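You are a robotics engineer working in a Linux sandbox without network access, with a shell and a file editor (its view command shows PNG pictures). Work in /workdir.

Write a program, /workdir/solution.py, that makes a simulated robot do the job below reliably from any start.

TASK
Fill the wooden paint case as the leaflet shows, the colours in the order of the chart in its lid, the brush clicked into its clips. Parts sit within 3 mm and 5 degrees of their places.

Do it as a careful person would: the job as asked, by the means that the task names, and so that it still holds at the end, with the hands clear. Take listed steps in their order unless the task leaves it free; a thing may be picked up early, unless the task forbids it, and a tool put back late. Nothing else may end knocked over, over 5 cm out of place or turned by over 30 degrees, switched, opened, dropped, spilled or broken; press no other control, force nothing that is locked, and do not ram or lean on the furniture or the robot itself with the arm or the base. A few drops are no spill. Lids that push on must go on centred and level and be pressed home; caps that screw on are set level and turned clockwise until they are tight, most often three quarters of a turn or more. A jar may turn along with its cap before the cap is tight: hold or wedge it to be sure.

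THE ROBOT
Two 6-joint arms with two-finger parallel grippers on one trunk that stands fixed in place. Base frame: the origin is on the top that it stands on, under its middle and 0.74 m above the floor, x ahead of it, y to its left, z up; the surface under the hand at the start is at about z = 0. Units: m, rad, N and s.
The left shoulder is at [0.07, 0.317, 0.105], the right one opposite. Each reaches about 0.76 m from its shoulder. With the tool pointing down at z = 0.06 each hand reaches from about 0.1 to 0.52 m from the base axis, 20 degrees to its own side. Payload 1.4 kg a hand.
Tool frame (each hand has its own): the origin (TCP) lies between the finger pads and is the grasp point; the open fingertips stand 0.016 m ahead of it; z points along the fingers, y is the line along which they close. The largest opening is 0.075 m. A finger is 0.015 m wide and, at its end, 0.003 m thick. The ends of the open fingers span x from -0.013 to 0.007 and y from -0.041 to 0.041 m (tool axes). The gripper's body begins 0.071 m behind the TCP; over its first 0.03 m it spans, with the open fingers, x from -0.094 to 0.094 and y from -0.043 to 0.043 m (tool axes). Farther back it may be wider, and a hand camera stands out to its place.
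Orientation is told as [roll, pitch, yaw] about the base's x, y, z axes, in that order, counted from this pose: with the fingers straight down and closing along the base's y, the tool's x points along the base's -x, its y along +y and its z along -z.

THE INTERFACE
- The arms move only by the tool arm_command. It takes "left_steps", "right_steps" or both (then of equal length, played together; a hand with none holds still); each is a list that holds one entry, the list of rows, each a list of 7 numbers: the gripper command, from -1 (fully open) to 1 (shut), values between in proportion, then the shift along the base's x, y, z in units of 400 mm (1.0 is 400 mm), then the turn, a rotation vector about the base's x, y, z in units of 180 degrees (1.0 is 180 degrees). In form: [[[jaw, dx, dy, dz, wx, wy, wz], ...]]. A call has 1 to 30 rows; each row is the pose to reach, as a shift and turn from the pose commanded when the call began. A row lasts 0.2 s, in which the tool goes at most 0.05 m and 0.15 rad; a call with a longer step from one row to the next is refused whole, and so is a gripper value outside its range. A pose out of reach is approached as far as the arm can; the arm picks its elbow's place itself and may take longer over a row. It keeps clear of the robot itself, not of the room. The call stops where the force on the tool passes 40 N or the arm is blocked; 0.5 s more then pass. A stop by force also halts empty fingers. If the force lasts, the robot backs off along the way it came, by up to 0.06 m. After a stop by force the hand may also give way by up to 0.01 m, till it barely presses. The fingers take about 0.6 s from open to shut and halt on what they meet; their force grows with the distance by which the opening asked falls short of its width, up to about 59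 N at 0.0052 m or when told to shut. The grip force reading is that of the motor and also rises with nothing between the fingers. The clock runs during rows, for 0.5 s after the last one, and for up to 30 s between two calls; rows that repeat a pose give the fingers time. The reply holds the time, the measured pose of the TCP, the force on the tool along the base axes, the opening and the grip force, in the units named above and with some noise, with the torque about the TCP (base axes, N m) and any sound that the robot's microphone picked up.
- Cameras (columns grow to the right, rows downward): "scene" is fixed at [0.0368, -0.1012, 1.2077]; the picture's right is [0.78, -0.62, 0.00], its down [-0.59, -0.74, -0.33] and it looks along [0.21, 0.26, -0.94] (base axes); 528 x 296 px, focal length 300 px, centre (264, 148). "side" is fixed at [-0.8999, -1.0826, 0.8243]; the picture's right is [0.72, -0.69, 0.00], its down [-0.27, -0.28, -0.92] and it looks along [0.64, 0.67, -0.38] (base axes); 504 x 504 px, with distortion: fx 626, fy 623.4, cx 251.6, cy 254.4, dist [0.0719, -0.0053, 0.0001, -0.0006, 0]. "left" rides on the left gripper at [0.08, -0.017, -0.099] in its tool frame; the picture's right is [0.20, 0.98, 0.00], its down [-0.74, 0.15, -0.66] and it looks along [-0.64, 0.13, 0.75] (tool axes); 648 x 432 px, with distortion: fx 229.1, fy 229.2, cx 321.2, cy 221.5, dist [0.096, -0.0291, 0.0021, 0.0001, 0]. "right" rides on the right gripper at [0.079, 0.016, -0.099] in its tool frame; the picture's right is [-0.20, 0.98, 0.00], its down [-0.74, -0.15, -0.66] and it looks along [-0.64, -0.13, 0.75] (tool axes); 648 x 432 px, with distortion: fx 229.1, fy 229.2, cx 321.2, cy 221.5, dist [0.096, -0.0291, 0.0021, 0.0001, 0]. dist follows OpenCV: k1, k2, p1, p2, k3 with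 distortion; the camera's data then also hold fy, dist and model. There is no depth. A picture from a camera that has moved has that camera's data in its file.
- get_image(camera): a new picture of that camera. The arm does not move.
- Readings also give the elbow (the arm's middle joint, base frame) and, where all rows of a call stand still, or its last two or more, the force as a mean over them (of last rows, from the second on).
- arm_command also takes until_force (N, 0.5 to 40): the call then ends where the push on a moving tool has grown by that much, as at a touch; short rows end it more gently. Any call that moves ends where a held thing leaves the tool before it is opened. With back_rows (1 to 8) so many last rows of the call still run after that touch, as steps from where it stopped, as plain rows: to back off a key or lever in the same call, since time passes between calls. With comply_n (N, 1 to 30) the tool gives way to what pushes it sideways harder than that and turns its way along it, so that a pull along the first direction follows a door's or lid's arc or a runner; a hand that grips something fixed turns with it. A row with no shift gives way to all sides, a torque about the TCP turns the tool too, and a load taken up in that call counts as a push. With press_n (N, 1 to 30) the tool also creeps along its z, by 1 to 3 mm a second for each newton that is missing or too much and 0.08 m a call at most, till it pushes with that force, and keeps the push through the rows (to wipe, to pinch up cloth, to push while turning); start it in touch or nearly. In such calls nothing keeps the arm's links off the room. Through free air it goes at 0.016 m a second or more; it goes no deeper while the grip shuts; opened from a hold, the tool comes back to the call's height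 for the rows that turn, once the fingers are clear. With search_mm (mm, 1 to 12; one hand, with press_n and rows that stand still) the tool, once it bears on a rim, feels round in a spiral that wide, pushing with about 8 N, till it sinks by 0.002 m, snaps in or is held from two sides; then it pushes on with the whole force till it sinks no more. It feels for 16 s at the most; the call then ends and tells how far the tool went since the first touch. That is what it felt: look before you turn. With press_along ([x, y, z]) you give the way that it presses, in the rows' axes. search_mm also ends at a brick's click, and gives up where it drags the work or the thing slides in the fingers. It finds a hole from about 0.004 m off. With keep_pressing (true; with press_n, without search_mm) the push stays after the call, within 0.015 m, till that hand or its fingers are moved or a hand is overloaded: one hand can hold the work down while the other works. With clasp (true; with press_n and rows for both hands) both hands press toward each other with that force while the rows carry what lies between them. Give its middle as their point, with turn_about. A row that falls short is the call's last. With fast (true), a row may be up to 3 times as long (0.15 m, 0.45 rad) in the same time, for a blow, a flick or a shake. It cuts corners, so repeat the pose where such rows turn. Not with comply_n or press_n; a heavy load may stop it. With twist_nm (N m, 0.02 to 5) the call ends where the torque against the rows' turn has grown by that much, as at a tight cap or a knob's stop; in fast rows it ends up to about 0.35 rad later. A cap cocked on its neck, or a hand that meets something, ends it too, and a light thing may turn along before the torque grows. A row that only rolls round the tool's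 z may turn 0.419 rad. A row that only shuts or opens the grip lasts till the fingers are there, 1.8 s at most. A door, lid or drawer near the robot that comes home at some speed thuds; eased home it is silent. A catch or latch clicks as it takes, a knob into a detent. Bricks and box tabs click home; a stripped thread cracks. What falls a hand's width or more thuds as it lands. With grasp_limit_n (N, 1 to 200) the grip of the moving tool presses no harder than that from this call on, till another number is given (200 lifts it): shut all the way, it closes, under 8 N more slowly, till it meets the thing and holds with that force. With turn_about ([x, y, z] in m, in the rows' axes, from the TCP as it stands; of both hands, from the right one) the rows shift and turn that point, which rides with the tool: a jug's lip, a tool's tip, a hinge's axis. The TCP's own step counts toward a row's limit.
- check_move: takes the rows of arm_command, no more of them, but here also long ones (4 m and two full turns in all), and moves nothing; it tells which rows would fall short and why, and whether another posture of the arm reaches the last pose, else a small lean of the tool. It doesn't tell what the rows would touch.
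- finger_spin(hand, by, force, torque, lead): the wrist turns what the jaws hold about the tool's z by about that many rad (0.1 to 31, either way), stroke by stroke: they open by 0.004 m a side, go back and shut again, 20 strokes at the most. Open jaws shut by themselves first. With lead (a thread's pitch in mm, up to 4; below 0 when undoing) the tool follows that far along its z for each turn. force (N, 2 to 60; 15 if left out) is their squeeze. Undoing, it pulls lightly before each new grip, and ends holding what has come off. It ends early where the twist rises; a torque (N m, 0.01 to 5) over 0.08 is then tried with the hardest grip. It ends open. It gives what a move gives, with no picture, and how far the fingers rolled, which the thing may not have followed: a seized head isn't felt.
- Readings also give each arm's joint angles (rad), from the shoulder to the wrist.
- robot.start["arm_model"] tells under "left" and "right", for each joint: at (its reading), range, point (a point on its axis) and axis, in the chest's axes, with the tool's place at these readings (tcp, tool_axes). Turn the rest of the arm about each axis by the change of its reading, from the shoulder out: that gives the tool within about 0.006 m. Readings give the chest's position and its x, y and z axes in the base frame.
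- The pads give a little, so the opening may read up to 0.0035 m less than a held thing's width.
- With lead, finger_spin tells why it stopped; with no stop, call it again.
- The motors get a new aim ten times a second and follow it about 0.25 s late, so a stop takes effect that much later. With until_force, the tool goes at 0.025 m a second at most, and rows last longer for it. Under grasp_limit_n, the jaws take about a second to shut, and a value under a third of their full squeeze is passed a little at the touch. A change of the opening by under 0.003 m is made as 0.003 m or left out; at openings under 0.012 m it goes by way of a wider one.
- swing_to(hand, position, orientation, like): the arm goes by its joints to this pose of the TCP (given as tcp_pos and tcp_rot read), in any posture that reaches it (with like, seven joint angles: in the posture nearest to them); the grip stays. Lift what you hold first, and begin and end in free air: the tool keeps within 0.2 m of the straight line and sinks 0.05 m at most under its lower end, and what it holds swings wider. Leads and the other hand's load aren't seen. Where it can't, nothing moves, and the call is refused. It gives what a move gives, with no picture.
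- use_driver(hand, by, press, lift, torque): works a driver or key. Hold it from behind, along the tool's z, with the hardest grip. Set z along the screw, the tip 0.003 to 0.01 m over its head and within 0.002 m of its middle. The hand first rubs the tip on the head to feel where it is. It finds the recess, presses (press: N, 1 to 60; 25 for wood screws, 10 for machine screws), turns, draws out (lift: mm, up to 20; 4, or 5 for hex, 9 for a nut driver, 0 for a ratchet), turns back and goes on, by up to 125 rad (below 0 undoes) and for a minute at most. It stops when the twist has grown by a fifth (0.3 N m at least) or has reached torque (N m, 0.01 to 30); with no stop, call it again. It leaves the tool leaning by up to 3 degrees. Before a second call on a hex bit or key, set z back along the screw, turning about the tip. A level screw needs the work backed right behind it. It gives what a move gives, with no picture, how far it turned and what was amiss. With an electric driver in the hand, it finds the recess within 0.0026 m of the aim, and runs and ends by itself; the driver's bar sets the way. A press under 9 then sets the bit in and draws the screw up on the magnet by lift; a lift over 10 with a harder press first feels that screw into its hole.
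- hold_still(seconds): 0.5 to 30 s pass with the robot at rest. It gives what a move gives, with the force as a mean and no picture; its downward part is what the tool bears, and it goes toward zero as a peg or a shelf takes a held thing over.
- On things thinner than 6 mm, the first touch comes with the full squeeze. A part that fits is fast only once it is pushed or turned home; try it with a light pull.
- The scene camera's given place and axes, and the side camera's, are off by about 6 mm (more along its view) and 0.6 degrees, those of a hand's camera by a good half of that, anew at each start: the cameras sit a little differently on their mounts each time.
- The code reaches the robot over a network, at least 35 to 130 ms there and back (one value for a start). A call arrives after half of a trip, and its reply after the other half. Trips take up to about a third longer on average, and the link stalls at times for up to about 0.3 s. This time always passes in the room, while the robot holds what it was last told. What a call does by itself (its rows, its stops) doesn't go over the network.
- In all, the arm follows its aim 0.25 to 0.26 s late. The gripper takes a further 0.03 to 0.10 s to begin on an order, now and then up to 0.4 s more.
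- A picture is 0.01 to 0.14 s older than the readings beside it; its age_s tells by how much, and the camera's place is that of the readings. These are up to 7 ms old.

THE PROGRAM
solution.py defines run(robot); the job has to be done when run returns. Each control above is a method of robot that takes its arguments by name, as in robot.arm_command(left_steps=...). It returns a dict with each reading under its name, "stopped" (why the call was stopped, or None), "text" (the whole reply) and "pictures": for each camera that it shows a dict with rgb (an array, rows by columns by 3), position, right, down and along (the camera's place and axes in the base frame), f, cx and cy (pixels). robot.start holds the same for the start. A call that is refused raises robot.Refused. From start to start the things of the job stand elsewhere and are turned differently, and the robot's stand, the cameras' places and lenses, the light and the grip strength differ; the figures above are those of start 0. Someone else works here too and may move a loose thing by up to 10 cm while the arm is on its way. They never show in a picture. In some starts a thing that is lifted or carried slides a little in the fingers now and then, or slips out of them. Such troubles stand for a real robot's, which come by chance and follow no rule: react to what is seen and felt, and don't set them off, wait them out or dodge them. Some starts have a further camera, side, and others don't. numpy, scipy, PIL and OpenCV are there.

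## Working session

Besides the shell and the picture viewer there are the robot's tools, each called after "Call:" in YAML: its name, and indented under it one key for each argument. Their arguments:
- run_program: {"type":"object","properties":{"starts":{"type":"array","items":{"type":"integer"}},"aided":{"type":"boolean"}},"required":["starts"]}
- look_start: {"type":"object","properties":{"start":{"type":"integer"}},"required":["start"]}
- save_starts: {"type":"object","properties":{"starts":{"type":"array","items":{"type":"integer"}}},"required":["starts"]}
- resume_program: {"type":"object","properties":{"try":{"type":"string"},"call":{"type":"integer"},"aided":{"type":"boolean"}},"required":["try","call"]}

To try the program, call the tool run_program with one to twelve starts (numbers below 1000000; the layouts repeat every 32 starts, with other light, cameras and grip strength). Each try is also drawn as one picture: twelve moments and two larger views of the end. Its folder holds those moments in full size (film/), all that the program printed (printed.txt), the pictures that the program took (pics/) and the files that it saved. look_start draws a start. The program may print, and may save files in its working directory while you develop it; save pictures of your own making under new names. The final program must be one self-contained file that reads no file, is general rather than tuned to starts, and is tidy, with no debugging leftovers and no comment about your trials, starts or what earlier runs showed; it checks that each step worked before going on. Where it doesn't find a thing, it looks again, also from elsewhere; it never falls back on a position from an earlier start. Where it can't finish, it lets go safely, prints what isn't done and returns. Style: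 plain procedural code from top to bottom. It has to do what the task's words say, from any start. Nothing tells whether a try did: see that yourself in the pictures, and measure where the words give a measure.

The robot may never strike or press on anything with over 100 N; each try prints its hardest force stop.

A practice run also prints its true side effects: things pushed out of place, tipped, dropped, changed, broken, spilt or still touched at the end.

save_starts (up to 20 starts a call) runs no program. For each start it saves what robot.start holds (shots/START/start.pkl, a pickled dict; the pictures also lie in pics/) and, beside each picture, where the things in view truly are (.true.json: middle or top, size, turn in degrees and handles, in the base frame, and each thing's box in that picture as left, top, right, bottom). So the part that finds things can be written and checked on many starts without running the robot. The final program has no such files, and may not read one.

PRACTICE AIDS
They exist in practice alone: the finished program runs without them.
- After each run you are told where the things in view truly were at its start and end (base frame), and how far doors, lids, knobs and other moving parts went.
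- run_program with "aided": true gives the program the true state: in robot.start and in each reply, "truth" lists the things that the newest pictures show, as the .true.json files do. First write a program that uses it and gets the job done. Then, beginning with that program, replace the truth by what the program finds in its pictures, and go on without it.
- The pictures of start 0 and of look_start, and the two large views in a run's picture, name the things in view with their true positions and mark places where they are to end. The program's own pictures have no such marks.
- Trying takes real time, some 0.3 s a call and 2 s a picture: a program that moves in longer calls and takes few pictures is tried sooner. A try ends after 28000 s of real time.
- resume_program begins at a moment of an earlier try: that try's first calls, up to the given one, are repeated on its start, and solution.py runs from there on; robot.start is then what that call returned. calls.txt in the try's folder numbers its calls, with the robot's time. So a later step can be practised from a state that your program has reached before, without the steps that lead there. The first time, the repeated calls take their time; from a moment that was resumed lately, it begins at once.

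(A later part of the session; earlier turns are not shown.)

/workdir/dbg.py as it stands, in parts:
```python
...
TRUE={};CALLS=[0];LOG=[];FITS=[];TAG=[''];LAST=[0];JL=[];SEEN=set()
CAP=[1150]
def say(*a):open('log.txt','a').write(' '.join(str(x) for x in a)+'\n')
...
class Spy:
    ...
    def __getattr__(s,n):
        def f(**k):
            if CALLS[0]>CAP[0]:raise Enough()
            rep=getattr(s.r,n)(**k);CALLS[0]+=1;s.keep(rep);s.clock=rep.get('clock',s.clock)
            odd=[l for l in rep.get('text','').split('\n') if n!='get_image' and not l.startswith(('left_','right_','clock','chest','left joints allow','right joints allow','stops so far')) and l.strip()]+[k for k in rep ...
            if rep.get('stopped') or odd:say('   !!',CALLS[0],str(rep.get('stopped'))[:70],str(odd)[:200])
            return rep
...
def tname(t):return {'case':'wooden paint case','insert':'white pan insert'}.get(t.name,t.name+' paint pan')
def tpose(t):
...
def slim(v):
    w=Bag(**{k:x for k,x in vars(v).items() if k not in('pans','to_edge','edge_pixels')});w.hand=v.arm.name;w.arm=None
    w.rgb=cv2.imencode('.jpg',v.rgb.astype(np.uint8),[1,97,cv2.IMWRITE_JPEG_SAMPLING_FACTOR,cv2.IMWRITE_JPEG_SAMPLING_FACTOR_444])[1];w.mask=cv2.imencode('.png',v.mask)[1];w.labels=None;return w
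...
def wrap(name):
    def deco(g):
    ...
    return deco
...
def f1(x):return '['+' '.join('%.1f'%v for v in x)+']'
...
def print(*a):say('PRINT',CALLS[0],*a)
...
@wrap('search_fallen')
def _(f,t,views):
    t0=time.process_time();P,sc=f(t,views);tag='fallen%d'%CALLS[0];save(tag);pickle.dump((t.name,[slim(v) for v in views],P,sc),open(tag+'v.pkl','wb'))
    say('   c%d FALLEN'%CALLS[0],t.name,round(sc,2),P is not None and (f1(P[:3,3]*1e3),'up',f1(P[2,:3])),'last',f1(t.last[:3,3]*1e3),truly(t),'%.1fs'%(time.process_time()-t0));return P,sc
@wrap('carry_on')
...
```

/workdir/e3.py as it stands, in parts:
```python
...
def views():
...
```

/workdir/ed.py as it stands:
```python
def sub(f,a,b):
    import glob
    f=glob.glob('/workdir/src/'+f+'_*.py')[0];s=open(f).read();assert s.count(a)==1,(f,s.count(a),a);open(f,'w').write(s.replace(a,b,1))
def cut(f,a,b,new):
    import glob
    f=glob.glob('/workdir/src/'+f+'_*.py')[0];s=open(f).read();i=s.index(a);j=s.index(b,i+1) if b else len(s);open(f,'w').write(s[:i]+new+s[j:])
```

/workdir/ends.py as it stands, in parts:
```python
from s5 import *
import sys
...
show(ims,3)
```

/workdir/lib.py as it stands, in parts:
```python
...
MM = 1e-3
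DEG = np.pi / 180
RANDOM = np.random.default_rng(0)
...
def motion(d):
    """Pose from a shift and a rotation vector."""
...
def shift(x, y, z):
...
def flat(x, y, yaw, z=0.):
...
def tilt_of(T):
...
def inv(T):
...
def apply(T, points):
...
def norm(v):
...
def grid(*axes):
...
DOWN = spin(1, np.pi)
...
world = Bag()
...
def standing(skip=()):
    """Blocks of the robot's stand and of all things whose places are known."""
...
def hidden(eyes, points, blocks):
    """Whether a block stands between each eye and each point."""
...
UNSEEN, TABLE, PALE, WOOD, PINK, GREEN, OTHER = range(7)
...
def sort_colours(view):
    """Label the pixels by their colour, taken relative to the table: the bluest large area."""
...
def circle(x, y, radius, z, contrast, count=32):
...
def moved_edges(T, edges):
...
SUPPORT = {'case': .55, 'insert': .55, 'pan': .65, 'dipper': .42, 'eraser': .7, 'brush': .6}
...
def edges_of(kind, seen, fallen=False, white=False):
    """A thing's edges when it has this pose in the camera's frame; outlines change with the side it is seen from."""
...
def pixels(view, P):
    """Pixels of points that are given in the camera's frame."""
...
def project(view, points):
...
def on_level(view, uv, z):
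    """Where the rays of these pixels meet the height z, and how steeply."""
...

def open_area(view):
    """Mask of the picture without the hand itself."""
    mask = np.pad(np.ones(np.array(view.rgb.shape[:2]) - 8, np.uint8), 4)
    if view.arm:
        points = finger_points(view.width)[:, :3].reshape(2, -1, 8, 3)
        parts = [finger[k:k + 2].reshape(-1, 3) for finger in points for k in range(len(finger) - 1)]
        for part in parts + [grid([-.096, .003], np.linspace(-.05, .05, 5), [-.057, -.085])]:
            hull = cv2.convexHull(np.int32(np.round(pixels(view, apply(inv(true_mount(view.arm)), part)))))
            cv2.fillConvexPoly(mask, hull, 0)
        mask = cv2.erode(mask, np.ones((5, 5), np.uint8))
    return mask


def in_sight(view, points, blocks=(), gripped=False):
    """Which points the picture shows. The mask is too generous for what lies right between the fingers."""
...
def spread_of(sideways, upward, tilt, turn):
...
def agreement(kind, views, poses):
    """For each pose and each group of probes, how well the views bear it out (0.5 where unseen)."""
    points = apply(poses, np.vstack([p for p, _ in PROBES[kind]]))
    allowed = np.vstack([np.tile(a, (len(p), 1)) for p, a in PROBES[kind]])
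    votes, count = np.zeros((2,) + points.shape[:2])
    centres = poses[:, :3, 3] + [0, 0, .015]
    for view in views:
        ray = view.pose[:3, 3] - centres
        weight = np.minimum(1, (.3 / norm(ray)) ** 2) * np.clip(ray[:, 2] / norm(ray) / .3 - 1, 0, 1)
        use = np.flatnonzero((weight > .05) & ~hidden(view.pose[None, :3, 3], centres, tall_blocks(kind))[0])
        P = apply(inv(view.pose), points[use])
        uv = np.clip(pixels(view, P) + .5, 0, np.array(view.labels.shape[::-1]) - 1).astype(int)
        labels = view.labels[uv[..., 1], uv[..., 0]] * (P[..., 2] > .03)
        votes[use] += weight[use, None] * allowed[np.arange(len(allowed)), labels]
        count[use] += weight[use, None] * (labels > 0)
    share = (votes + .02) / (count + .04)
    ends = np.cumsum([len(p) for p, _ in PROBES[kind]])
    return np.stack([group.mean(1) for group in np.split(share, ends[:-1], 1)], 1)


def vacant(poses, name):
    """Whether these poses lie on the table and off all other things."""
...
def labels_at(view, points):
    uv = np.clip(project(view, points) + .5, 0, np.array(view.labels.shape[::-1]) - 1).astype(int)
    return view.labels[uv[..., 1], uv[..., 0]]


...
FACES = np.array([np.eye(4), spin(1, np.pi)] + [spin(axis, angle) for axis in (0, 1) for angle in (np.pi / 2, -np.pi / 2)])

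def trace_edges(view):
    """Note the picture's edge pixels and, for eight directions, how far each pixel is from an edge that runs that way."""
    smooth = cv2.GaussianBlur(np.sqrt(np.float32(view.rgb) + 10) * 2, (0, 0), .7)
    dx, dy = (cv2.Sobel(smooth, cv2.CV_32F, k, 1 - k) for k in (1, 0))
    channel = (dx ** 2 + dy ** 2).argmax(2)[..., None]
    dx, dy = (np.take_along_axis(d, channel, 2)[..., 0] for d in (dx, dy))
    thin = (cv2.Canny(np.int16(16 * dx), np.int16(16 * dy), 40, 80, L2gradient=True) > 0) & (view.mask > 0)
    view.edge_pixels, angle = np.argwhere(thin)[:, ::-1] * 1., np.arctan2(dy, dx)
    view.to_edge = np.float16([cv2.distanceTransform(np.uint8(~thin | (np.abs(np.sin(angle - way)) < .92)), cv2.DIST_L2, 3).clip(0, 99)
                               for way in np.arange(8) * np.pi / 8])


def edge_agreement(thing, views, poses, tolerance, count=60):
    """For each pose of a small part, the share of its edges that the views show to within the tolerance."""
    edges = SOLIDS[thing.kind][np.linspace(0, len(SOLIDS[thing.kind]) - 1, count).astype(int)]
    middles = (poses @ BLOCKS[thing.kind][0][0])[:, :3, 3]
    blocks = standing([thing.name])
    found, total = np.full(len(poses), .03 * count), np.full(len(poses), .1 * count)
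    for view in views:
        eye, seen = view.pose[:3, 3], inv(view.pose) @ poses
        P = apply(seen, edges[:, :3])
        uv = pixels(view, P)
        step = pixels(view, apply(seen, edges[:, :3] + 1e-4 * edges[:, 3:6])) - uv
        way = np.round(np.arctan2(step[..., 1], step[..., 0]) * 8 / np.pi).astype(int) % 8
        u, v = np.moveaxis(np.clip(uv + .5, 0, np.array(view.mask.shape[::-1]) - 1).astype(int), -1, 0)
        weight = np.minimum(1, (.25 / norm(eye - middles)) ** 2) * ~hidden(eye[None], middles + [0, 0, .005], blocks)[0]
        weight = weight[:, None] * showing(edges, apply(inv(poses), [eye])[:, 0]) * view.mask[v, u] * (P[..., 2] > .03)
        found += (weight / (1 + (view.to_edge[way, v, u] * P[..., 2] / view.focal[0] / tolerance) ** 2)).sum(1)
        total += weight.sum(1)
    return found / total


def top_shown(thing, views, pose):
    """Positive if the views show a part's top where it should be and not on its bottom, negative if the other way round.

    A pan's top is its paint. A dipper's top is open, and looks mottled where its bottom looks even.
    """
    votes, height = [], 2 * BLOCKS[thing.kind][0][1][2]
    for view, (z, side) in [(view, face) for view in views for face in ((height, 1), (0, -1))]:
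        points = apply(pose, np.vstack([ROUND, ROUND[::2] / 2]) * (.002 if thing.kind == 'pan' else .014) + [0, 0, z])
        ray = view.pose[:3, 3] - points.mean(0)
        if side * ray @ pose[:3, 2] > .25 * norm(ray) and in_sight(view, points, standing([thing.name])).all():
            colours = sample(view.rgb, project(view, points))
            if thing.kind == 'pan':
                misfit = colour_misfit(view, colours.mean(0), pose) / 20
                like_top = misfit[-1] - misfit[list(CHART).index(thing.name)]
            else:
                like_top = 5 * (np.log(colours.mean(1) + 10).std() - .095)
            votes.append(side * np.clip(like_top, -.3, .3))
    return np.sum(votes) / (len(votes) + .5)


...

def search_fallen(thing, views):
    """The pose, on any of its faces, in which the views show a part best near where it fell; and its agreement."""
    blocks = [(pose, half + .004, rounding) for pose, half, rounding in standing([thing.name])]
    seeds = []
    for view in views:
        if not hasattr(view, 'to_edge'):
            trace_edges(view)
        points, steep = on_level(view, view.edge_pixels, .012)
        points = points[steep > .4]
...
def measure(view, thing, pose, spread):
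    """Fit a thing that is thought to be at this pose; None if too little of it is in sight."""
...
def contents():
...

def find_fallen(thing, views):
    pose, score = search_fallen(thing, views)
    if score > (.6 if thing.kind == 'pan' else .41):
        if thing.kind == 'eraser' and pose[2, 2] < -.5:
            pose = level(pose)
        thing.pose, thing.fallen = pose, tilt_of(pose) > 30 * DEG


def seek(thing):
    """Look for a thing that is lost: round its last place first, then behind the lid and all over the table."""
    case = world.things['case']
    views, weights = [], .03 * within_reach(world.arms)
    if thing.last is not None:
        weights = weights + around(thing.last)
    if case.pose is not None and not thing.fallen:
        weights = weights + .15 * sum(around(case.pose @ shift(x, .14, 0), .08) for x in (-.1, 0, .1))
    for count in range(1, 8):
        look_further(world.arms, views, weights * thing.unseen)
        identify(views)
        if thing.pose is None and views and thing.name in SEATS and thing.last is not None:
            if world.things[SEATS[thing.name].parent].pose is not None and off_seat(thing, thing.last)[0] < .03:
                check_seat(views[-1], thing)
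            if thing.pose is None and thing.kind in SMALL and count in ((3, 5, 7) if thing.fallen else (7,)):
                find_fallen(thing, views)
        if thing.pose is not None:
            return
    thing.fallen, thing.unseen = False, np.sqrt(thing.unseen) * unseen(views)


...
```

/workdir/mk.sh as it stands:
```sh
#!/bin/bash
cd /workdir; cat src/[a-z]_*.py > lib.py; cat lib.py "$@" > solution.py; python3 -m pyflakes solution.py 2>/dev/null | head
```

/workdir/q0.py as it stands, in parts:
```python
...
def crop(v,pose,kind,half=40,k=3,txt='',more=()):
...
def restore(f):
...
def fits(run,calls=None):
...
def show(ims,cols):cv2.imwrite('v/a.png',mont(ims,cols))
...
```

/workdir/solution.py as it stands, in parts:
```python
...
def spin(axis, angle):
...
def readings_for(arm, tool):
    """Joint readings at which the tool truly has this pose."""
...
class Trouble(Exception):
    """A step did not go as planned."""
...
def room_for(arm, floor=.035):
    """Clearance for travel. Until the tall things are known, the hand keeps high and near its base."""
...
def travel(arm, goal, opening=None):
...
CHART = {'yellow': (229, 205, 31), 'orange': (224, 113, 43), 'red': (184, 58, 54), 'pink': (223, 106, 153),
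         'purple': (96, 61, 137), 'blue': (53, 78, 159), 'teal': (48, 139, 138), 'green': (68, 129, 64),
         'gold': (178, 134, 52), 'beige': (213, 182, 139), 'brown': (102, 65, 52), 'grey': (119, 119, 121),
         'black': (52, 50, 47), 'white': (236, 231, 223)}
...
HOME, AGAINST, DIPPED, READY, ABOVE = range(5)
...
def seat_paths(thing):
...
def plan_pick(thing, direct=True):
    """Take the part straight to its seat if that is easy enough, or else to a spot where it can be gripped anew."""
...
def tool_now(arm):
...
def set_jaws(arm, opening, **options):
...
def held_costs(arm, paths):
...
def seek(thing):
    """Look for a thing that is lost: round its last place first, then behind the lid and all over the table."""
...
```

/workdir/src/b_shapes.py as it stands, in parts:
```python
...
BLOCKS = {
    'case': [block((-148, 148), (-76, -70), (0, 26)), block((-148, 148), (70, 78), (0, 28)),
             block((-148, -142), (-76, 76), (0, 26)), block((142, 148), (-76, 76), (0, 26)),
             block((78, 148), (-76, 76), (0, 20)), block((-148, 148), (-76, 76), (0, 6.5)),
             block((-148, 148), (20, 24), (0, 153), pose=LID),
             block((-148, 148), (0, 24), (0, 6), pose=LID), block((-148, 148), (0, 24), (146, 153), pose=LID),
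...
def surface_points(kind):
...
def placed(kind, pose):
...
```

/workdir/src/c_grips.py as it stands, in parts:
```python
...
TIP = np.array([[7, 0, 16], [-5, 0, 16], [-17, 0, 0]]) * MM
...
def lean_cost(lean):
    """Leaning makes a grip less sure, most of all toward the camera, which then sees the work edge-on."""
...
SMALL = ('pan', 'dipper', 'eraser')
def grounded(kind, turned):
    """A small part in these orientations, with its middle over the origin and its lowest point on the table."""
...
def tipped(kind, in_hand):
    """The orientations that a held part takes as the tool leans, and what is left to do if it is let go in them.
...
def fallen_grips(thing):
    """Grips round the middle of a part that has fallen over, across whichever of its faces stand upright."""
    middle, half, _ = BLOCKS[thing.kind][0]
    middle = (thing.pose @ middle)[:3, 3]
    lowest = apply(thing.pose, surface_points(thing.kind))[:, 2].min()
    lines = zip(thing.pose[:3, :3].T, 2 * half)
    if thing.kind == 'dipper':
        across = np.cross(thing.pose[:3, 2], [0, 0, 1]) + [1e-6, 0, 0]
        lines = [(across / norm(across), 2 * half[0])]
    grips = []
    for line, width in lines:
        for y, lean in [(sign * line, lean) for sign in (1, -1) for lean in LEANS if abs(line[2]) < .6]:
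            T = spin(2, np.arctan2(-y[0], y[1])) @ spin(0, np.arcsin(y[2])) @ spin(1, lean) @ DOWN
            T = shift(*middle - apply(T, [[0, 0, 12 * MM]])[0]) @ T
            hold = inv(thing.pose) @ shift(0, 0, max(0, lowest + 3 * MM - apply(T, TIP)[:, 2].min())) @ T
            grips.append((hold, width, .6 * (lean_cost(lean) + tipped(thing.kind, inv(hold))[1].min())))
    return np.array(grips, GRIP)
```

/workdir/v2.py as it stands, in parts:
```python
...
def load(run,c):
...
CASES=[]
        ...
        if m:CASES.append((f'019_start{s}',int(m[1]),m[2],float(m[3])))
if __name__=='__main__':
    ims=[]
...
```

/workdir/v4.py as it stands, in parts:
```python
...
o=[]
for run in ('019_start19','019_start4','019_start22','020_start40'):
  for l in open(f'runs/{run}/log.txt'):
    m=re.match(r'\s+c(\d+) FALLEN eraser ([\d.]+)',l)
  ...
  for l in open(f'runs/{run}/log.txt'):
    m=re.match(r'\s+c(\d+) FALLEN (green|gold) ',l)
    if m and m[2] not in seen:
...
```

View /workdir/v/a.png

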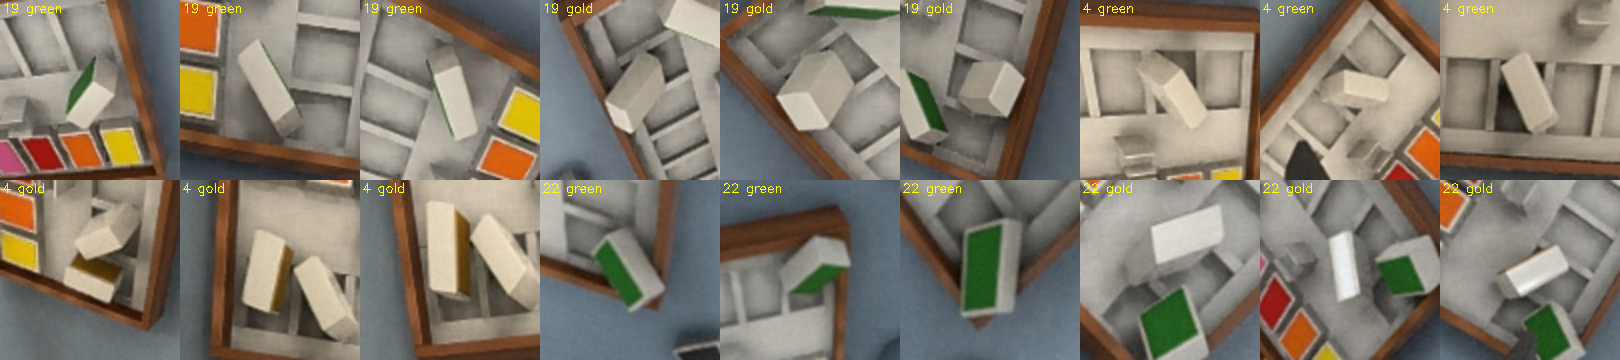

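```bash
cd /workdir; cat > w1.py <<'E'
from v2 import *
import time
INCASE=[]
for run in ('019_start19','019_start4','019_start22'):
  cnt={}
  for l in open(f'runs/{run}/log.txt'):
    m=re.match(r'\s+c(\d+) FALLEN (green|gold) ',l)
    if m:
        cnt[m[2]]=cnt.get(m[2],0)+1
        if cnt[m[2]] in(1,2,4):INCASE.append((run,int(m[1])))
def ground_under(points, blocks):
    height = np.zeros(points.shape[:-1])
    for pose, half, _ in blocks:
        inside = (np.abs(apply(inv(pose), points))[..., :2] < half[:2]).all(-1) & (pose[2, 2] > .99)
        height = np.maximum(height, inside * (pose[2, 3] + half[2]))
    return height
def search_in_case(thing, views, n=16000):
    case=world.things['case']
    blocks=[b for t in [case]+contents() for b in placed(t.kind,t.pose)]
    centring=inv(BLOCKS[thing.kind][0][0]);half=BLOCKS[thing.kind][0][1]
    xy=thing.last[:2,3]+RANDOM.normal(size=(n,2))*.028
    turned=motion(np.c_[xy,np.zeros(n),Rotation.random(n,RANDOM).as_rotvec()])
    points=apply(turned,grid(*np.outer(half,[-.9,0,.9])))
    poses=shift(0,0,(ground_under(points,blocks)-points[...,2]).max(1)-.003)@turned
    scores=np.concatenate([edge_agreement(thing,views,p@centring,.003,30) for p in np.array_split(poses,8)])
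    for step,keep in enumerate((300,150,70,35,20,12,8,5,3,2)):
        poses=poses[np.argsort(-scores)[:keep]]
        jolt=RANDOM.normal(size=(len(poses),16+6*step,6))*.74**step*np.repeat([.0028,.17],3)
        jolt[:,0]=0
        tries=poses[:,None]@motion(jolt)
        scores=edge_agreement(thing,views,tries.reshape(-1,4,4)@centring,.001+.002*.65**step,40+10*step).reshape(len(poses),-1)
        poses,scores=tries[np.arange(len(poses)),scores.argmax(1)],scores.max(1)
    return poses[scores.argmax()]@centring,scores.max()
def prep(run,c):
    t,V,P,sc=load(run,c);x=TRUE[tname(t)];loc=apply(inv(tpose(world.things['case'])),[x['centre']]);true=apply(world.things['case'].pose,loc)[0]
    ins=world.things['insert']
    for v in V:
        sort_colours(v);f=measure(v,ins,ins.pose,spread_of(2,1.5,.5,2))
        if f and f.support>.5:v.pose=ins.pose@inv(f.pose)
        trace_edges(v)
    return t,V,true,x.get('tilt')
def overlay(v,Q,M,txt):
    im=crop(v,M,None,45,2,txt);c=project(v,M[None,:3,3]+[0,0,.01])[0];c=np.int32(np.clip(c,45,np.array([648,432])-45))
    for u in v.edge_pixels:
        w=np.int32((u-c+45)*2)
        if 0<=w.min() and w.max()<180:im[w[1],w[0]]=(255,0,0)
    for u in (project(v,apply(Q,edges_of('pan',inv(v.pose)@Q,True)[:,:3]))-c+45.5)*2-.5:cv2.circle(im,tuple(np.int32(u*16)),12,(0,255,0),-1,cv2.LINE_AA,4)
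    return im
if __name__=='__main__':
    ims=[]
    for run,c in INCASE:
        t,V,true,tilt=prep(run,c);t0=time.time();Q,s=search_in_case(t,V);mid=apply(Q,[[0,0,.008]])[0]
        print(run[4:],c,t.name,len(V),'score %.2f'%s,'err',((mid-true)*1e3).round(),'tilt',round(tilt_of(Q)/DEG),tilt,'%.1fs'%(time.time()-t0))
        if len(V)==3:ims+=[overlay(v,Q,shift(*true-[0,0,.01]),str(c)) for v in V]
    show(ims[:27],9)
E
python3 w1.py
```

```text
start19 774 green 3 score 0.67 err [ 3. -2. -2.] tilt 92 90 1.4s
start19 780 green 5 score 0.69 err [ 2. -1. -1.] tilt 91 90 2.0s
start19 803 green 7 score 0.65 err [ 2. -1.  0.] tilt 91 90 3.0s
start19 932 gold 3 score 0.75 err [ 1. -1.  0.] tilt 140 143 1.4s
start19 939 gold 5 score 0.76 err [ 1. -1.  1.] tilt 141 143 2.2s
start19 966 gold 7 score 0.75 err [ 2. -1. -0.] tilt 140 143 2.9s
start4 906 green 3 score 0.57 err [-54.  -6. -12.] tilt 161 104 1.4s
start4 913 green 5 score 0.58 err [ 35.   6. -14.] tilt 3 104 2.1s
start4 942 green 7 score 0.51 err [30. 18.  1.] tilt 151 104 3.0s
start4 1050 gold 3 score 0.64 err [-33.   8.   4.] tilt 104 93 1.4s
start4 1057 gold 5 score 0.67 err [-32.   7.   1.] tilt 105 93 2.1s
start4 1086 gold 7 score 0.69 err [-32.   6.  -0.] tilt 103 93 2.8s
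start22 768 green 3 score 0.65 err [1. 0. 1.] tilt 154 31 1.5s
start22 774 green 5 score 0.61 err [ 1. -1.  2.] tilt 35 31 2.2s
start22 802 green 7 score 0.56 err [0. 0. 1.] tilt 147 31 2.9s
start22 933 gold 3 score 0.67 err [-29.  27.   3.] tilt 43 76 1.5s
start22 937 gold 5 score 0.67 err [-29.  27.   2.] tilt 44 76 2.3s
start22 964 gold 7 score 0.68 err [-29.  27.   1.] tilt 43 76 3.1s
```

View /workdir/v/a.png

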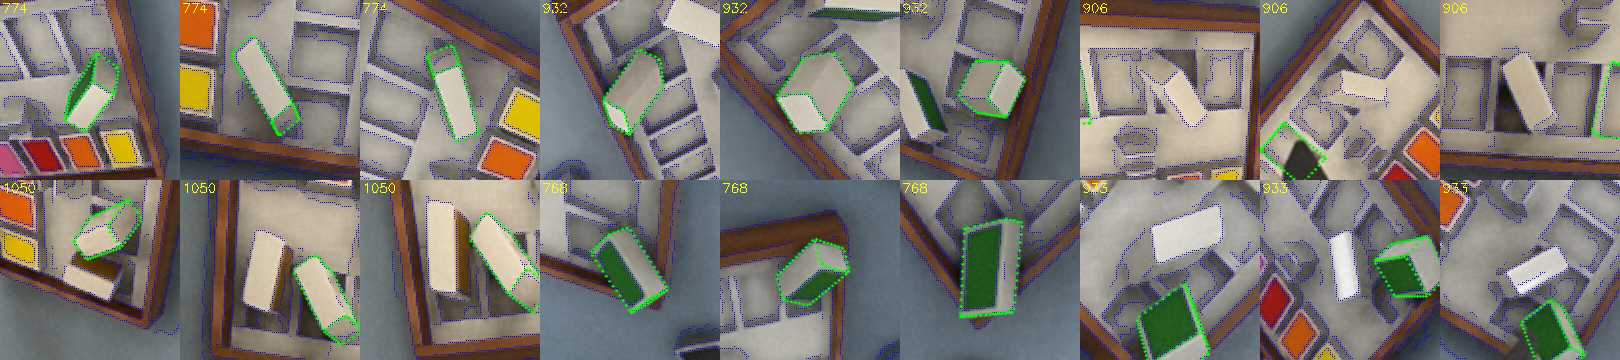

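```bash
cd /workdir; cat > e_.py <<'E'
from ed import *
cut('g','def trace_edges','def edge_agreement','''def trace_edges(view):
    """Note the picture's edge pixels and, for eight directions, how far each pixel is from an edge that runs that way.

    The edges of the case and of what sits in it are left out.
    """
    view.telling = view.mask.copy()
    for thing in [world.things['case']] + contents():
        edges = moved_edges(thing.pose, edges_of(thing.kind, inv(view.pose) @ thing.pose))
        edges = edges[in_sight(view, edges[:, :3], standing())]
        ends = project(view, edges[:, None, :3] + edges[:, None, 3:6] * [[-.003], [.003]])
        cv2.polylines(view.telling, np.int32(np.round(ends)), False, 0, 2)
    smooth = cv2.GaussianBlur(np.sqrt(np.float32(view.rgb) + 10) * 2, (0, 0), .7)
    dx, dy = (cv2.Sobel(smooth, cv2.CV_32F, k, 1 - k) for k in (1, 0))
    channel = (dx ** 2 + dy ** 2).argmax(2)[..., None]
    dx, dy = (np.take_along_axis(d, channel, 2)[..., 0] for d in (dx, dy))
    thin = (cv2.Canny(np.int16(16 * dx), np.int16(16 * dy), 40, 80, L2gradient=True) > 0) & (view.telling > 0)
    view.edge_pixels, angle = np.argwhere(thin)[:, ::-1] * 1., np.arctan2(dy, dx)
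    view.to_edge = np.float16([cv2.distanceTransform(np.uint8(~thin | (np.abs(np.sin(angle - way)) < .92)), cv2.DIST_L2, 3)
                               for way in np.arange(8) * np.pi / 8]).clip(0, 99)


''')
sub('g','* view.mask[v, u] *','* view.telling[v, u] *')
cut('g','def search_fallen',None,'''def likely_spots(thing, points, count):
    """Some of these points at random, most of them near where the part fell."""
    chance = np.exp(-norm((points - thing.last[:3, 3])[:, :2]) / .05)
    return points[RANDOM.choice(len(points), count, p=chance / chance.sum())] + RANDOM.normal(size=(count, 3)) * .007


def lying_on_table(thing, views):
    """For each of a part's faces, the pose on it that the views bear out best, with its agreement."""
    blocks = [(pose, half + .004, rounding) for pose, half, rounding in standing([thing.name])]
    seeds = []
    for view in views:
        points, steep = on_level(view, view.edge_pixels, .012)
        seeds += list(points[(steep > .4) & ~hidden(view.pose[None, :3, 3], points, blocks)[0]])
    seeds = np.reshape(seeds, (-1, 3))
    seeds = seeds[vacant(shift(*seeds.T), thing.name)] if len(seeds) else seeds
    found = []
    for rest in grounded(thing.kind, FACES) if len(seeds) else []:
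        poses = flat(*likely_spots(thing, seeds, 1500).T[:2], RANDOM.uniform(-np.pi, np.pi, 1500))
        scores = edge_agreement(thing, views, poses @ rest, .004, 36)
        for step, keep in enumerate((24, 12, 8, 5, 3, 2, 1, 1)):
            poses = poses[np.argsort(-scores)[:keep]]
            jolt = RANDOM.normal(size=(3, len(poses), 24 + 4 * step)) * .68 ** step
            jolt[:, :, 0] = 0
            tries = (poses[:, None] @ flat(.004 * jolt[0], .004 * jolt[1], .25 * jolt[2])).reshape(-1, 4, 4)
            scores = edge_agreement(thing, views, tries @ rest, .0012 + .002 * .6 ** step, 50 + 10 * step)
            scores = (scores * vacant(tries, thing.name)).reshape(len(poses), -1)
            poses, scores = tries.reshape(len(poses), -1, 4, 4)[np.arange(len(poses)), scores.argmax(1)], scores.max(1)
        found.append((poses[0] @ rest, scores[0]))
    return found


def lying_in_case(thing, views):
    """In the case a part may lie at any slant: the pose that the views bear out best, both ways up, with its agreement."""
    case, (middle, half, _) = world.things['case'], BLOCKS[thing.kind][0]
    seeds = np.vstack([on_level(view, view.edge_pixels, .03)[0] for view in views])
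    seeds = seeds[(np.abs(apply(inv(case.pose), seeds)[:, :2]) < [.155, .085]).all(1)]
    if not len(seeds) or norm(seeds - thing.last[:3, 3] * [1, 1, 0]).min() > .15:
        return []
    poses = motion(np.c_[likely_spots(thing, seeds, 32000), Rotation.random(32000, RANDOM).as_rotvec()])
    points = apply(poses, grid(*np.outer(half, [-.9, 0, .9])))
    ground = np.zeros(points.shape[:2])
    for pose, size, _ in [b for other in [case] + contents() for b in placed(other.kind, other.pose) if b[0][2, 2] > .99]:
        ground = np.maximum(ground, (pose[2, 3] + size[2]) * (np.abs(apply(inv(pose), points)[..., :2]) < size[:2]).all(-1))
    poses = shift(0, 0, (ground - points[..., 2]).max(1) - .003) @ poses
    scores = np.concatenate([edge_agreement(thing, views, part @ inv(middle), .003, 30) for part in np.split(poses, 16)])
    for step, keep in enumerate((500, 250, 120, 60, 30, 16, 8, 5, 3, 2)):
        poses = poses[np.argsort(-scores)[:keep]]
        jolt = RANDOM.normal(size=(keep, 16 + 6 * step, 6)) * .74 ** step * np.repeat([.0028, .17], 3)
        jolt[:, 0] = 0
        tries = poses[:, None] @ motion(jolt)
        scores = edge_agreement(thing, views, tries.reshape(-1, 4, 4) @ inv(middle), .001 + .002 * .65 ** step, 40 + 10 * step)
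        poses, scores = tries[np.arange(keep), scores.reshape(keep, -1).argmax(1)], scores.reshape(keep, -1).max(1)
    return [(poses[scores.argmax()] @ flip @ inv(middle), scores.max()) for flip in FACES[:2]]


def search_fallen(thing, views):
    """The pose in which the views show a part best near where it fell, and its agreement."""
    best = None, 0
    for view in views:
        if not hasattr(view, 'to_edge'):
            trace_edges(view)
    for pose, score in lying_on_table(thing, views) + lying_in_case(thing, views):
        shown = (pink_shown if thing.kind == 'eraser' else top_shown)(thing, views, pose)
        score += .3 * (shown if thing.kind == 'pan' else min(shown, 0))
        if score > best[1]:
            best = pose, score
    return best
''')
E
python3 e_.py; ./mk.sh; cat > w2.py <<'E'
from v2 import *
import time,sys
from w1 import INCASE
def align(V):
    ins=world.things['insert']
    for v in V:
        sort_colours(v);f=measure(v,ins,ins.pose,spread_of(2,1.5,.5,2))
        if ALIGN and f and f.support>.5:v.pose=ins.pose@inv(f.pose)
        trace_edges(v)
ALIGN=int(sys.argv[1]);o=[]
for run,c in INCASE:
    t,V,P,sc=load(run,c);T=[apply(world.things['case'].pose@inv(tpose(world.things['case'])),[TRUE[n+' paint pan']['centre']])[0] for n in(t.name,'green')]
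    align(V);t0=time.time();R=lying_in_case(t,V);Q,s=max([(Q,s+.3*top_shown(t,V,Q)) for Q,s in R],key=lambda x:x[1]);mid=apply(Q,[[0,0,.008]])[0]
    o.append('%s/%d %.2f>%.2f e%.0f/%.0f t%d/%d'%(run[9:],c,R[0][1],s,*norm(mid-np.array(T))*1e3,round(tilt_of(Q)/DEG),TRUE[tname(t)].get('tilt')))
print('; '.join(o),'%.1fs'%(time.time()-t0));o=[]
for s in (42,43,44,47,50,53):
    restore(f'runs/020_start{s}/end.pkl');F=pickle.load(open(f'runs/020_start{s}/fits.pkl','rb'))[-3:];V=[e[0] for e in F]
    for v in V:v.rgb=np.float32(cv2.imdecode(v.rgb,1));v.mask=cv2.imdecode(v.mask,0);v.arm=world.arms[v.hand=='right']
    align(V)
    for kind,x in(('pan',-.05),('pan',.06),('dipper',.08)):
        t=Bag(name='ghost',kind=kind,last=world.things['case'].pose@shift(x,0,.06));R=lying_in_case(t,V);o.append('%s %.2f'%(kind[0],R[0][1]))
print(o)
E
python3 w2.py 1; python3 w2.py 0
```

```text
19/774 0.69>0.69 e3/3 t91/90; 19/780 0.69>0.75 e2/2 t90/90; 19/803 0.62>0.69 e2/2 t91/90; 19/932 0.64>0.70 e50/2 t89/143; 19/939 0.65>0.68 e50/3 t90/143; 19/966 0.68>0.73 e50/3 t90/143; 4/906 0.66>0.72 e2/2 t105/104; 4/913 0.60>0.66 e3/3 t105/104; 4/942 0.66>0.73 e2/2 t106/104; 4/1050 0.68>0.74 e32/2 t104/93; 4/1057 0.67>0.67 e187/169 t126/93; 4/1086 0.62>0.68 e34/3 t103/93; 22/768 0.63>0.71 e1/1 t36/31; 22/774 0.62>0.71 e2/2 t34/31; 22/802 0.55>0.63 e1/1 t40/31; 22/933 0.65>0.72 e40/2 t43/76; 22/937 0.66>0.73 e40/2 t42/76; 22/964 0.64>0.71 e39/1 t42/76 4.8s
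['p 0.64', 'p 0.57', 'd 0.52', 'p 0.58', 'p 0.60', 'd 0.55', 'p 0.73', 'p 0.60', 'd 0.61', 'p 0.60', 'p 0.70', 'd 0.60', 'p 0.66', 'p 0.60', 'd 0.58', 'p 0.67', 'p 0.65', 'd 0.59']
19/774 0.66>0.66 e3/3 t89/90; 19/780 0.69>0.75 e4/4 t91/90; 19/803 0.62>0.69 e3/3 t93/90; 19/932 0.75>0.83 e2/48 t140/143; 19/939 0.64>0.71 e50/2 t89/143; 19/966 0.65>0.69 e51/5 t90/143; 4/906 0.61>0.61 e143/143 t44/104; 4/913 0.61>0.67 e3/3 t105/104; 4/942 0.62>0.69 e2/2 t103/104; 4/1050 0.66>0.66 e196/177 t126/93; 4/1057 0.65>0.71 e33/0 t104/93; 4/1086 0.59>0.65 e35/3 t103/93; 22/768 0.62>0.68 e167/167 t108/31; 22/774 0.60>0.60 e204/204 t122/31; 22/802 0.54>0.63 e0/0 t40/31; 22/933 0.67>0.74 e41/1 t43/76; 22/937 0.66>0.73 e40/2 t47/76; 22/964 0.62>0.69 e40/1 t38/76 4.9s
['p 0.67', 'p 0.64', 'd 0.59', 'p 0.58', 'p 0.66', 'd 0.55', 'p 0.65', 'p 0.64', 'd 0.66', 'p 0.56', 'p 0.64', 'd 0.64', 'p 0.61', 'p 0.65', 'd 0.62', 'p 0.67', 'p 0.66', 'd 0.60']
```

```bash
cd /workdir; cat > e_.py <<'E'
from ed import *
sub('g','''    thin = (cv2.Canny(np.int16(16 * dx), np.int16(16 * dy), 40, 80, L2gradient=True) > 0) & (view.telling > 0)
''','''    thin = cv2.Canny(np.int16(16 * dx), np.int16(16 * dy), 40, 80, L2gradient=True) > 0
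    view.busy = cv2.blur(np.float32(cv2.dilate(np.uint8(thin), np.ones((3, 3), np.uint8))), (3, 3))
    thin &= view.telling > 0
''')
sub('g','''def top_shown(''','''def clutter(thing, views, poses):
    """For each pose of a small part's middle, the share of its faces on which the views show edges."""
    _, half, rounding = BLOCKS[thing.kind][0]
    normals = np.repeat(np.vstack([np.eye(3), -np.eye(3)]), 4, 0)
    points = normals + (1 - np.abs(normals)) * np.tile([[1, 1, 1], [1, -1, -1], [-1, 1, -1], [-1, -1, 1]], (6, 1)) * .42
    points = points * half * ([.92, .92, 1] if rounding else 1)
    found, total = np.full(len(poses), .5), np.ones(len(poses))
    for view in views:
        ray = apply(inv(poses), view.pose[None, :3, 3]) - points
        u, v = np.moveaxis(np.clip(project(view, apply(poses, points)) + .5, 0, np.array(view.mask.shape[::-1]) - 1).astype(int), -1, 0)
        weight = np.maximum((ray * normals).sum(2) / norm(ray) - .3, 0) * view.mask[v, u] * np.minimum(1, (.2 / norm(ray)) ** 2)
        found, total = found + (weight * view.busy[v, u]).sum(1), total + weight.sum(1)
    return found / total


def top_shown(''')
sub('g','''    scores = np.concatenate([edge_agreement(thing, views, part @ inv(middle), .003, 30) for part in np.split(poses, 16)])
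''','''    scores = np.concatenate([edge_agreement(thing, views, part @ inv(middle), .003, 30) - .25 * clutter(thing, views, part)
                             for part in np.split(poses, 16)])
''')
sub('g','''40 + 10 * step)
''','''40 + 10 * step)
        scores -= .5 * clutter(thing, views, tries.reshape(-1, 4, 4))
''')
E
python3 e_.py; ./mk.sh; python3 w2.py 1; cat > w3.py <<'E'
from v2 import *
o=[]
for run,c,n,sc in CASES[::3]:
    t,V,P,_=load(run,c)
    for v in V:trace_edges(v)
    o.append('%.2f-%.2f up%.0f'%(sc,clutter(t,V,(P@BLOCKS['dipper'][0][0])[None])[0],P[2,2]))
print(o)
E
python3 w3.py
```

```text
19/774 0.60>0.60 e4/4 t91/90; 19/780 0.62>0.68 e2/2 t90/90; 19/803 0.48>0.55 e2/2 t89/90; 19/932 0.58>0.65 e3/49 t139/143; 19/939 0.57>0.61 e50/2 t88/143; 19/966 0.57>0.61 e50/3 t92/143; 4/906 0.53>0.59 e2/2 t105/104; 4/913 0.49>0.55 e3/3 t102/104; 4/942 0.50>0.57 e1/1 t100/104; 4/1050 0.56>0.56 e35/4 t103/93; 4/1057 0.51>0.58 e3/35 t97/93; 4/1086 0.53>0.61 e4/36 t104/93; 22/768 0.53>0.60 e1/1 t37/31; 22/774 0.54>0.62 e2/2 t34/31; 22/802 0.45>0.53 e0/0 t39/31; 22/933 0.56>0.63 e39/1 t41/76; 22/937 0.59>0.66 e40/2 t44/76; 22/964 0.57>0.63 e39/1 t42/76 5.4s
['p 0.43', 'p 0.55', 'd 0.35', 'p 0.34', 'p 0.34', 'd 0.33', 'p 0.52', 'p 0.49', 'd 0.51', 'p 0.39', 'p 0.55', 'd 0.46', 'p 0.43', 'p 0.43', 'd 0.43', 'p 0.46', 'p 0.48', 'd 0.45']
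['0.67-0.30 up-1', '0.54-0.60 up0', '0.61-0.47 up0', '0.51-0.10 up1', '0.51-0.14 up1', '0.56-0.42 up-1', '0.44-0.29 up0', '0.50-0.34 up0', '0.49-0.34 up0', '0.60-0.33 up0', '0.54-0.10 up-1', '0.64-0.32 up0', '0.48-0.08 up-1', '0.52-0.12 up1', '0.27-0.30 up0']
```

```bash
cd /workdir; cat > w4.py <<'E'
from v2 import *
from w1 import overlay
ims=[]
for s in (42,44,47):
    restore(f'runs/020_start{s}/end.pkl');F=pickle.load(open(f'runs/020_start{s}/fits.pkl','rb'))[-3:];V=[e[0] for e in F];ins=world.things['insert']
    for v in V:
        v.rgb=np.float32(cv2.imdecode(v.rgb,1));v.mask=cv2.imdecode(v.mask,0);v.arm=world.arms[v.hand=='right'];f=measure(v,ins,ins.pose,spread_of(2,1.5,.5,2))
        if f and f.support>.5:v.pose=ins.pose@inv(f.pose)
        trace_edges(v)
    for kind,x in(('pan',-.05),('pan',.06)):
        t=Bag(name='ghost',kind=kind,last=world.things['case'].pose@shift(x,0,.06));Q,sc=lying_in_case(t,V)[0];M=Q@shift(0,0,.008)
        print(s,'%.2f'%sc,((inv(world.things['case'].pose)@M)[:3,3]*1e3).round(),round(tilt_of(Q)/DEG))
        ims+=[overlay(v,Q,shift(*M[:3,3]-[0,0,.01]),'%d %.2f'%(s,sc)) for v in V]
show(ims,9)
E
python3 w4.py
```

```text
42 0.39 [-114.   34.   43.] 119
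42 0.45 [110. -52.  46.] 151
44 0.52 [-87.  84.  53.] 118
44 0.45 [-97.  83.  42.] 61
47 0.46 [58. 89. 46.] 92
47 0.46 [109.  86.  40.] 125
```

View /workdir/v/a.png

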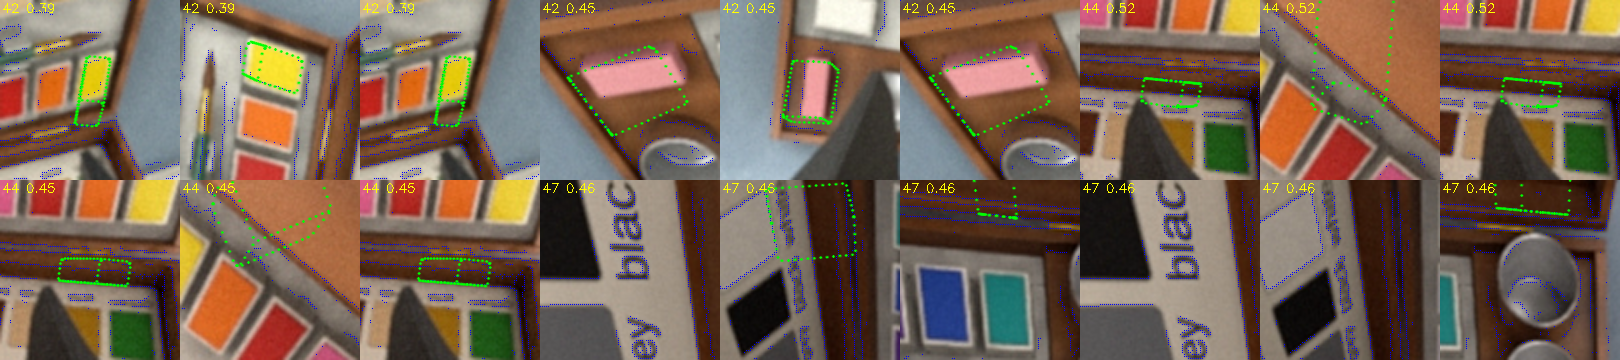

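```bash
cd /workdir; cat > e_.py <<'E'
from ed import *
cut('g','def clutter(','def top_shown(','''def clutter(thing, views, poses):
    """For each pose of a small part's middle, the share of its faces on which the views show edges or wrong colours."""
    _, half, rounding = BLOCKS[thing.kind][0]
    normals = np.repeat(np.vstack([np.eye(3), -np.eye(3)]), 4, 0)
    points = normals + (1 - np.abs(normals)) * np.tile([[1, 1, 1], [1, -1, -1], [-1, 1, -1], [-1, -1, 1]], (6, 1)) * .42
    points = points * half * ([.92, .92, 1] if rounding else 1)
    wrong = np.isin(np.arange(7), {'pan': [TABLE, WOOD, PINK, GREEN], 'eraser': [TABLE, PALE, GREEN], 'dipper': []}[thing.kind])
    found, total = np.full(len(poses), .5), np.ones(len(poses))
    for view in views:
        ray = apply(inv(poses), view.pose[None, :3, 3]) - points
        v, u = nearest_pixels(view, project(view, apply(poses, points)))
        weight = np.maximum((ray * normals).sum(2) / norm(ray) - .3, 0) * view.mask[v, u] * np.minimum(1, (.2 / norm(ray)) ** 2)
        odd = np.maximum(view.busy[v, u], wrong[view.labels[v, u]] & ((normals[:, 2] == 0) | (thing.kind != 'pan')))
        found, total = found + (weight * odd).sum(1), total + weight.sum(1)
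    return found / total


''')
sub('f','''def open_area(view):''','''def nearest_pixels(view, uv):
    """Rows and columns, kept within the picture."""
    return tuple(np.moveaxis(np.clip(uv[..., ::-1] + .5, 0, np.array(view.mask.shape) - 1).astype(int), -1, 0))


def open_area(view):''')
sub('g','''        u, v = np.moveaxis(np.clip(uv + .5, 0, np.array(view.mask.shape[::-1]) - 1).astype(int), -1, 0)
''','''        v, u = nearest_pixels(view, uv)
''')
sub('g','''        uv = np.clip(pixels(view, P) + .5, 0, np.array(view.labels.shape[::-1]) - 1).astype(int)
        labels = view.labels[uv[..., 1], uv[..., 0]] * (P[..., 2] > .03)
''','''        labels = view.labels[nearest_pixels(view, pixels(view, P))] * (P[..., 2] > .03)
''')
sub('g','''    uv = np.clip(project(view, points) + .5, 0, np.array(view.labels.shape[::-1]) - 1).astype(int)
    return view.labels[uv[..., 1], uv[..., 0]]
''','''    return view.labels[nearest_pixels(view, project(view, points))]
''')
cut('g','def search_fallen',None,'''def search_fallen(thing, views, lying):
    """Of the poses that lying() offers, the one in which the views show a part best; and its agreement."""
    best, insert = (None, 0), world.things['insert']
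    for view in [view for view in views if not hasattr(view, 'to_edge')]:
        fit = insert.done and measure(view, insert, insert.pose, spread_of(2, 1.5, .5, 2))
        if fit and fit.share > .4 and fit.support > SUPPORT['insert']:
            view.pose = insert.pose @ inv(fit.pose)
        trace_edges(view)
    for pose, score in lying(thing, views):
        shown = (pink_shown if thing.kind == 'eraser' else top_shown)(thing, views, pose)
        score += .3 * (shown if thing.kind == 'pan' else min(shown, 0))
        if score > best[1]:
            best = pose, score
    return best
''')
cut('z','def find_fallen','def seek','''def find_fallen(thing, views, lying, enough):
    pose, score = search_fallen(thing, views, lying)
    if score > enough + .18 * (thing.kind == 'pan'):
        if thing.kind == 'eraser' and pose[2, 2] < -.5:
            pose = pose @ shift(0, 0, 26 * MM) @ DOWN
        thing.pose, thing.fallen = pose, tilt_of(pose) > 30 * DEG


''')
sub('z','''            if thing.pose is None and thing.kind in SMALL and count in ((3, 5, 7) if thing.fallen else (7,)):
                find_fallen(thing, views)
''','''            for lying, counts, enough in ((lying_on_table, (3, 5), .41), (lying_in_case, (5,), .3)):
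                if thing.pose is None and thing.kind in SMALL and (count == 7 or thing.fallen and count in counts):
                    find_fallen(thing, views, lying, enough)
''')
sub('c','''            hold = inv(thing.pose) @ shift(0, 0, max(0, lowest + 3 * MM - apply(T, TIP)[:, 2].min())) @ T
            grips.append((hold, width, .6 * (lean_cost(lean) + tipped(thing.kind, inv(hold))[1].min())))
''','''            tip = apply(T, TIP)[:, 2].min()
            cost = .6 * (lean_cost(lean) + tipped(thing.kind, inv(T) @ thing.pose)[1].min())
            for height in np.arange(max(tip, heights.min() + 3 * MM), heights.max() - 7 * MM, 4 * MM):
                grips.append((inv(thing.pose) @ shift(0, 0, height - tip) @ T, width, cost + 300 * (height - tip)))
''')
sub('c','''    lowest = apply(thing.pose, surface_points(thing.kind))[:, 2].min()
''','''    heights = apply(thing.pose, surface_points(thing.kind))[:, 2]
''')
E
python3 e_.py; ./mk.sh; python3 w2.py 1
```

```text
19/774 0.60>0.60 e2/2 t90/90; 19/780 0.62>0.68 e3/3 t91/90; 19/803 0.48>0.55 e3/3 t92/90; 19/932 0.67>0.74 e2/49 t140/143; 19/939 0.58>0.62 e50/2 t88/143; 19/966 0.67>0.75 e2/49 t142/143; 4/906 0.53>0.59 e1/1 t105/104; 4/913 0.52>0.58 e3/3 t104/104; 4/942 0.57>0.64 e2/2 t102/104; 4/1050 0.50>0.50 e35/5 t95/93; 4/1057 0.47>0.47 e35/5 t95/93; 4/1086 0.52>0.58 e34/3 t102/93; 22/768 0.52>0.59 e1/1 t34/31; 22/774 0.54>0.62 e3/3 t33/31; 22/802 0.45>0.53 e0/0 t39/31; 22/933 0.55>0.62 e39/1 t40/76; 22/937 0.58>0.65 e39/2 t44/76; 22/964 0.57>0.64 e40/1 t42/76 5.8s
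['p 0.38', 'p 0.51', 'd 0.35', 'p 0.37', 'p 0.32', 'd 0.33', 'p 0.43', 'p 0.36', 'd 0.51', 'p 0.45', 'p 0.45', 'd 0.46', 'p 0.42', 'p 0.45', 'd 0.43', 'p 0.47', 'p 0.44', 'd 0.45']
```

```bash
cd /workdir; cat > t9.py <<'E'

PLAN={};DROPPED=set();DR=[None]
@wrap('set_up_arms')
def _(f,robot):
    DR[0]=R=np.random.default_rng(int(abs(robot.start['pictures']['scene']['position'][0])*1e4));CAP[0]=1300
    PLAN[list(CHART)[R.integers(4,14)]]='case';PLAN.update([[('second dipper','case'),('eraser','case'),('insert','table'),('brush','table'),('first dipper','case')][R.integers(5)]]);say('PLAN',PLAN);f(robot)
@wrap('put_in')
def _(f,arm):
    t=arm.held;R=DR[0]
    if t.name in PLAN and t.name not in DROPPED and np.isfinite(held_costs(arm,seat_paths(t))).any():
        DROPPED.add(t.name)
        base=tool_now(arm) if PLAN[t.name]=='table' else seat_paths(t)[held_costs(arm,seat_paths(t)).argmin(),ABOVE]@inv(t.in_hand)
        T=shift(*R.normal(size=(2,300))*.02,R.uniform(.0,.04,300))@base@spin(1,R.uniform(-.3,.3,300))
        q=readings_for(arm,T);ok=(room_for(arm)(q)>.008)
        if ok.any():
            travel(arm,q[ok][0]);say('DROP',t.name,CALLS[0],f1((tool_now(arm)@t.in_hand)[:3,3]*1e3));set_jaws(arm,arm.width+.015);arm.width=0
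            raise Trouble('dropped on purpose')
    return f(arm)
E
python3 - <<'E'
s=open('dbg.py').read()
s=s.replace("def _(f,t,views):\n    t0=time.process_time();P,sc=f(t,views);tag='fallen%d'%CALLS[0]","def _(f,t,views,lying):\n    t0=time.process_time();P,sc=f(t,views,lying);tag='fallen%d'%CALLS[0]")
s=s.replace("say('   c%d FALLEN'%CALLS[0],t.name,","say('   c%d FALLEN'%CALLS[0],t.name,lying.__name__[6:],")
s=s.replace("'to_edge','edge_pixels')","'to_edge','edge_pixels','telling','busy')").replace("'stops so far'))","'stops so far','head pan'))")
open('dbg.py','w').write(s)
E
./mk.sh dbg.py t9.py; cat > w5.py <<'E'
import solution as S,pickle,numpy as np,cv2,os
os.chdir('/tmp')
d,T=pickle.load(open('/workdir/runs/019_start19/fallen932.pkl','rb'));vars(S.world).update(d);S.TRUE.update(T)
name,V,P,sc=pickle.load(open('/workdir/runs/019_start19/fallen932v.pkl','rb'))
for v in V:v.rgb=cv2.imdecode(v.rgb,1);v.mask=cv2.imdecode(v.mask,0);v.arm=S.world.arms[v.hand=='right'];S.sort_colours(v)
t=S.world.things[name];t.unseen=1;it=iter(V*3)
S.look_further=lambda arms,views,w:views.append(next(it))
S.seek(t);print(t.pose[:3,3],t.fallen);p=S.plan_pick(t);print(p and p.cost);print(open('log.txt').read()[-900:])
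E
rm -f /tmp/log.txt; python3 w5.py
```

```text
[0.5 0.1 0. ] True
12.02004052276549
 0.029] tilt 143 in case frame [-94.0 -55.2 29.0] 1.9s
   c0 loc insert (0.88, 0.92) [-0.0 -0.0 0.1 -0.0 0.0 -0.0] 
   LOST gold (1.0, 0.54)
   c0 seat gold False 0.38/0.85 [-0.8 0.1 -0.3 0.2 -1.0] 0.47/0.85 [-1.2 -0.1 1.1 -4.1 -13.9] TRUE [-0.9 -15.9 9.5]
   c0 loc insert (0.89, 0.79) [0.0 -0.0 -0.0 -0.0 0.0 0.0] 
   LOST gold (1.0, 0.54)
   c0 seat gold False 0.41/0.75 [-0.1 -1.3 -0.5 0.5 -0.0] 0.44/0.75 [-0.4 -2.1 0.2 -1.3 -6.3] TRUE [-0.9 -15.9 9.5]
   c0 FALLEN gold on_table 0.42 ('[501.8 300.7 0.0]', 'up', '[0.0 0.0 1.0]') last [479.7 162.1 78.9] true [0.474, 0.131, 0.029] tilt 143 in case frame [-94.0 -55.2 29.0] 2.0s
   c0 FALLEN gold in_case 0.77 ('[469.5 142.0 34.3]', 'up', '[-0.3 0.6 -0.8]') last [479.7 162.1 78.9] true [0.474, 0.131, 0.029] tilt 143 in case frame [-94.0 -55.2 29.0] 4.5s
   found True
gold call 0 ('left', 12.0, 'w', 24, 'lean', -15, 'FALLEN', 'via spot') 1.6s
```

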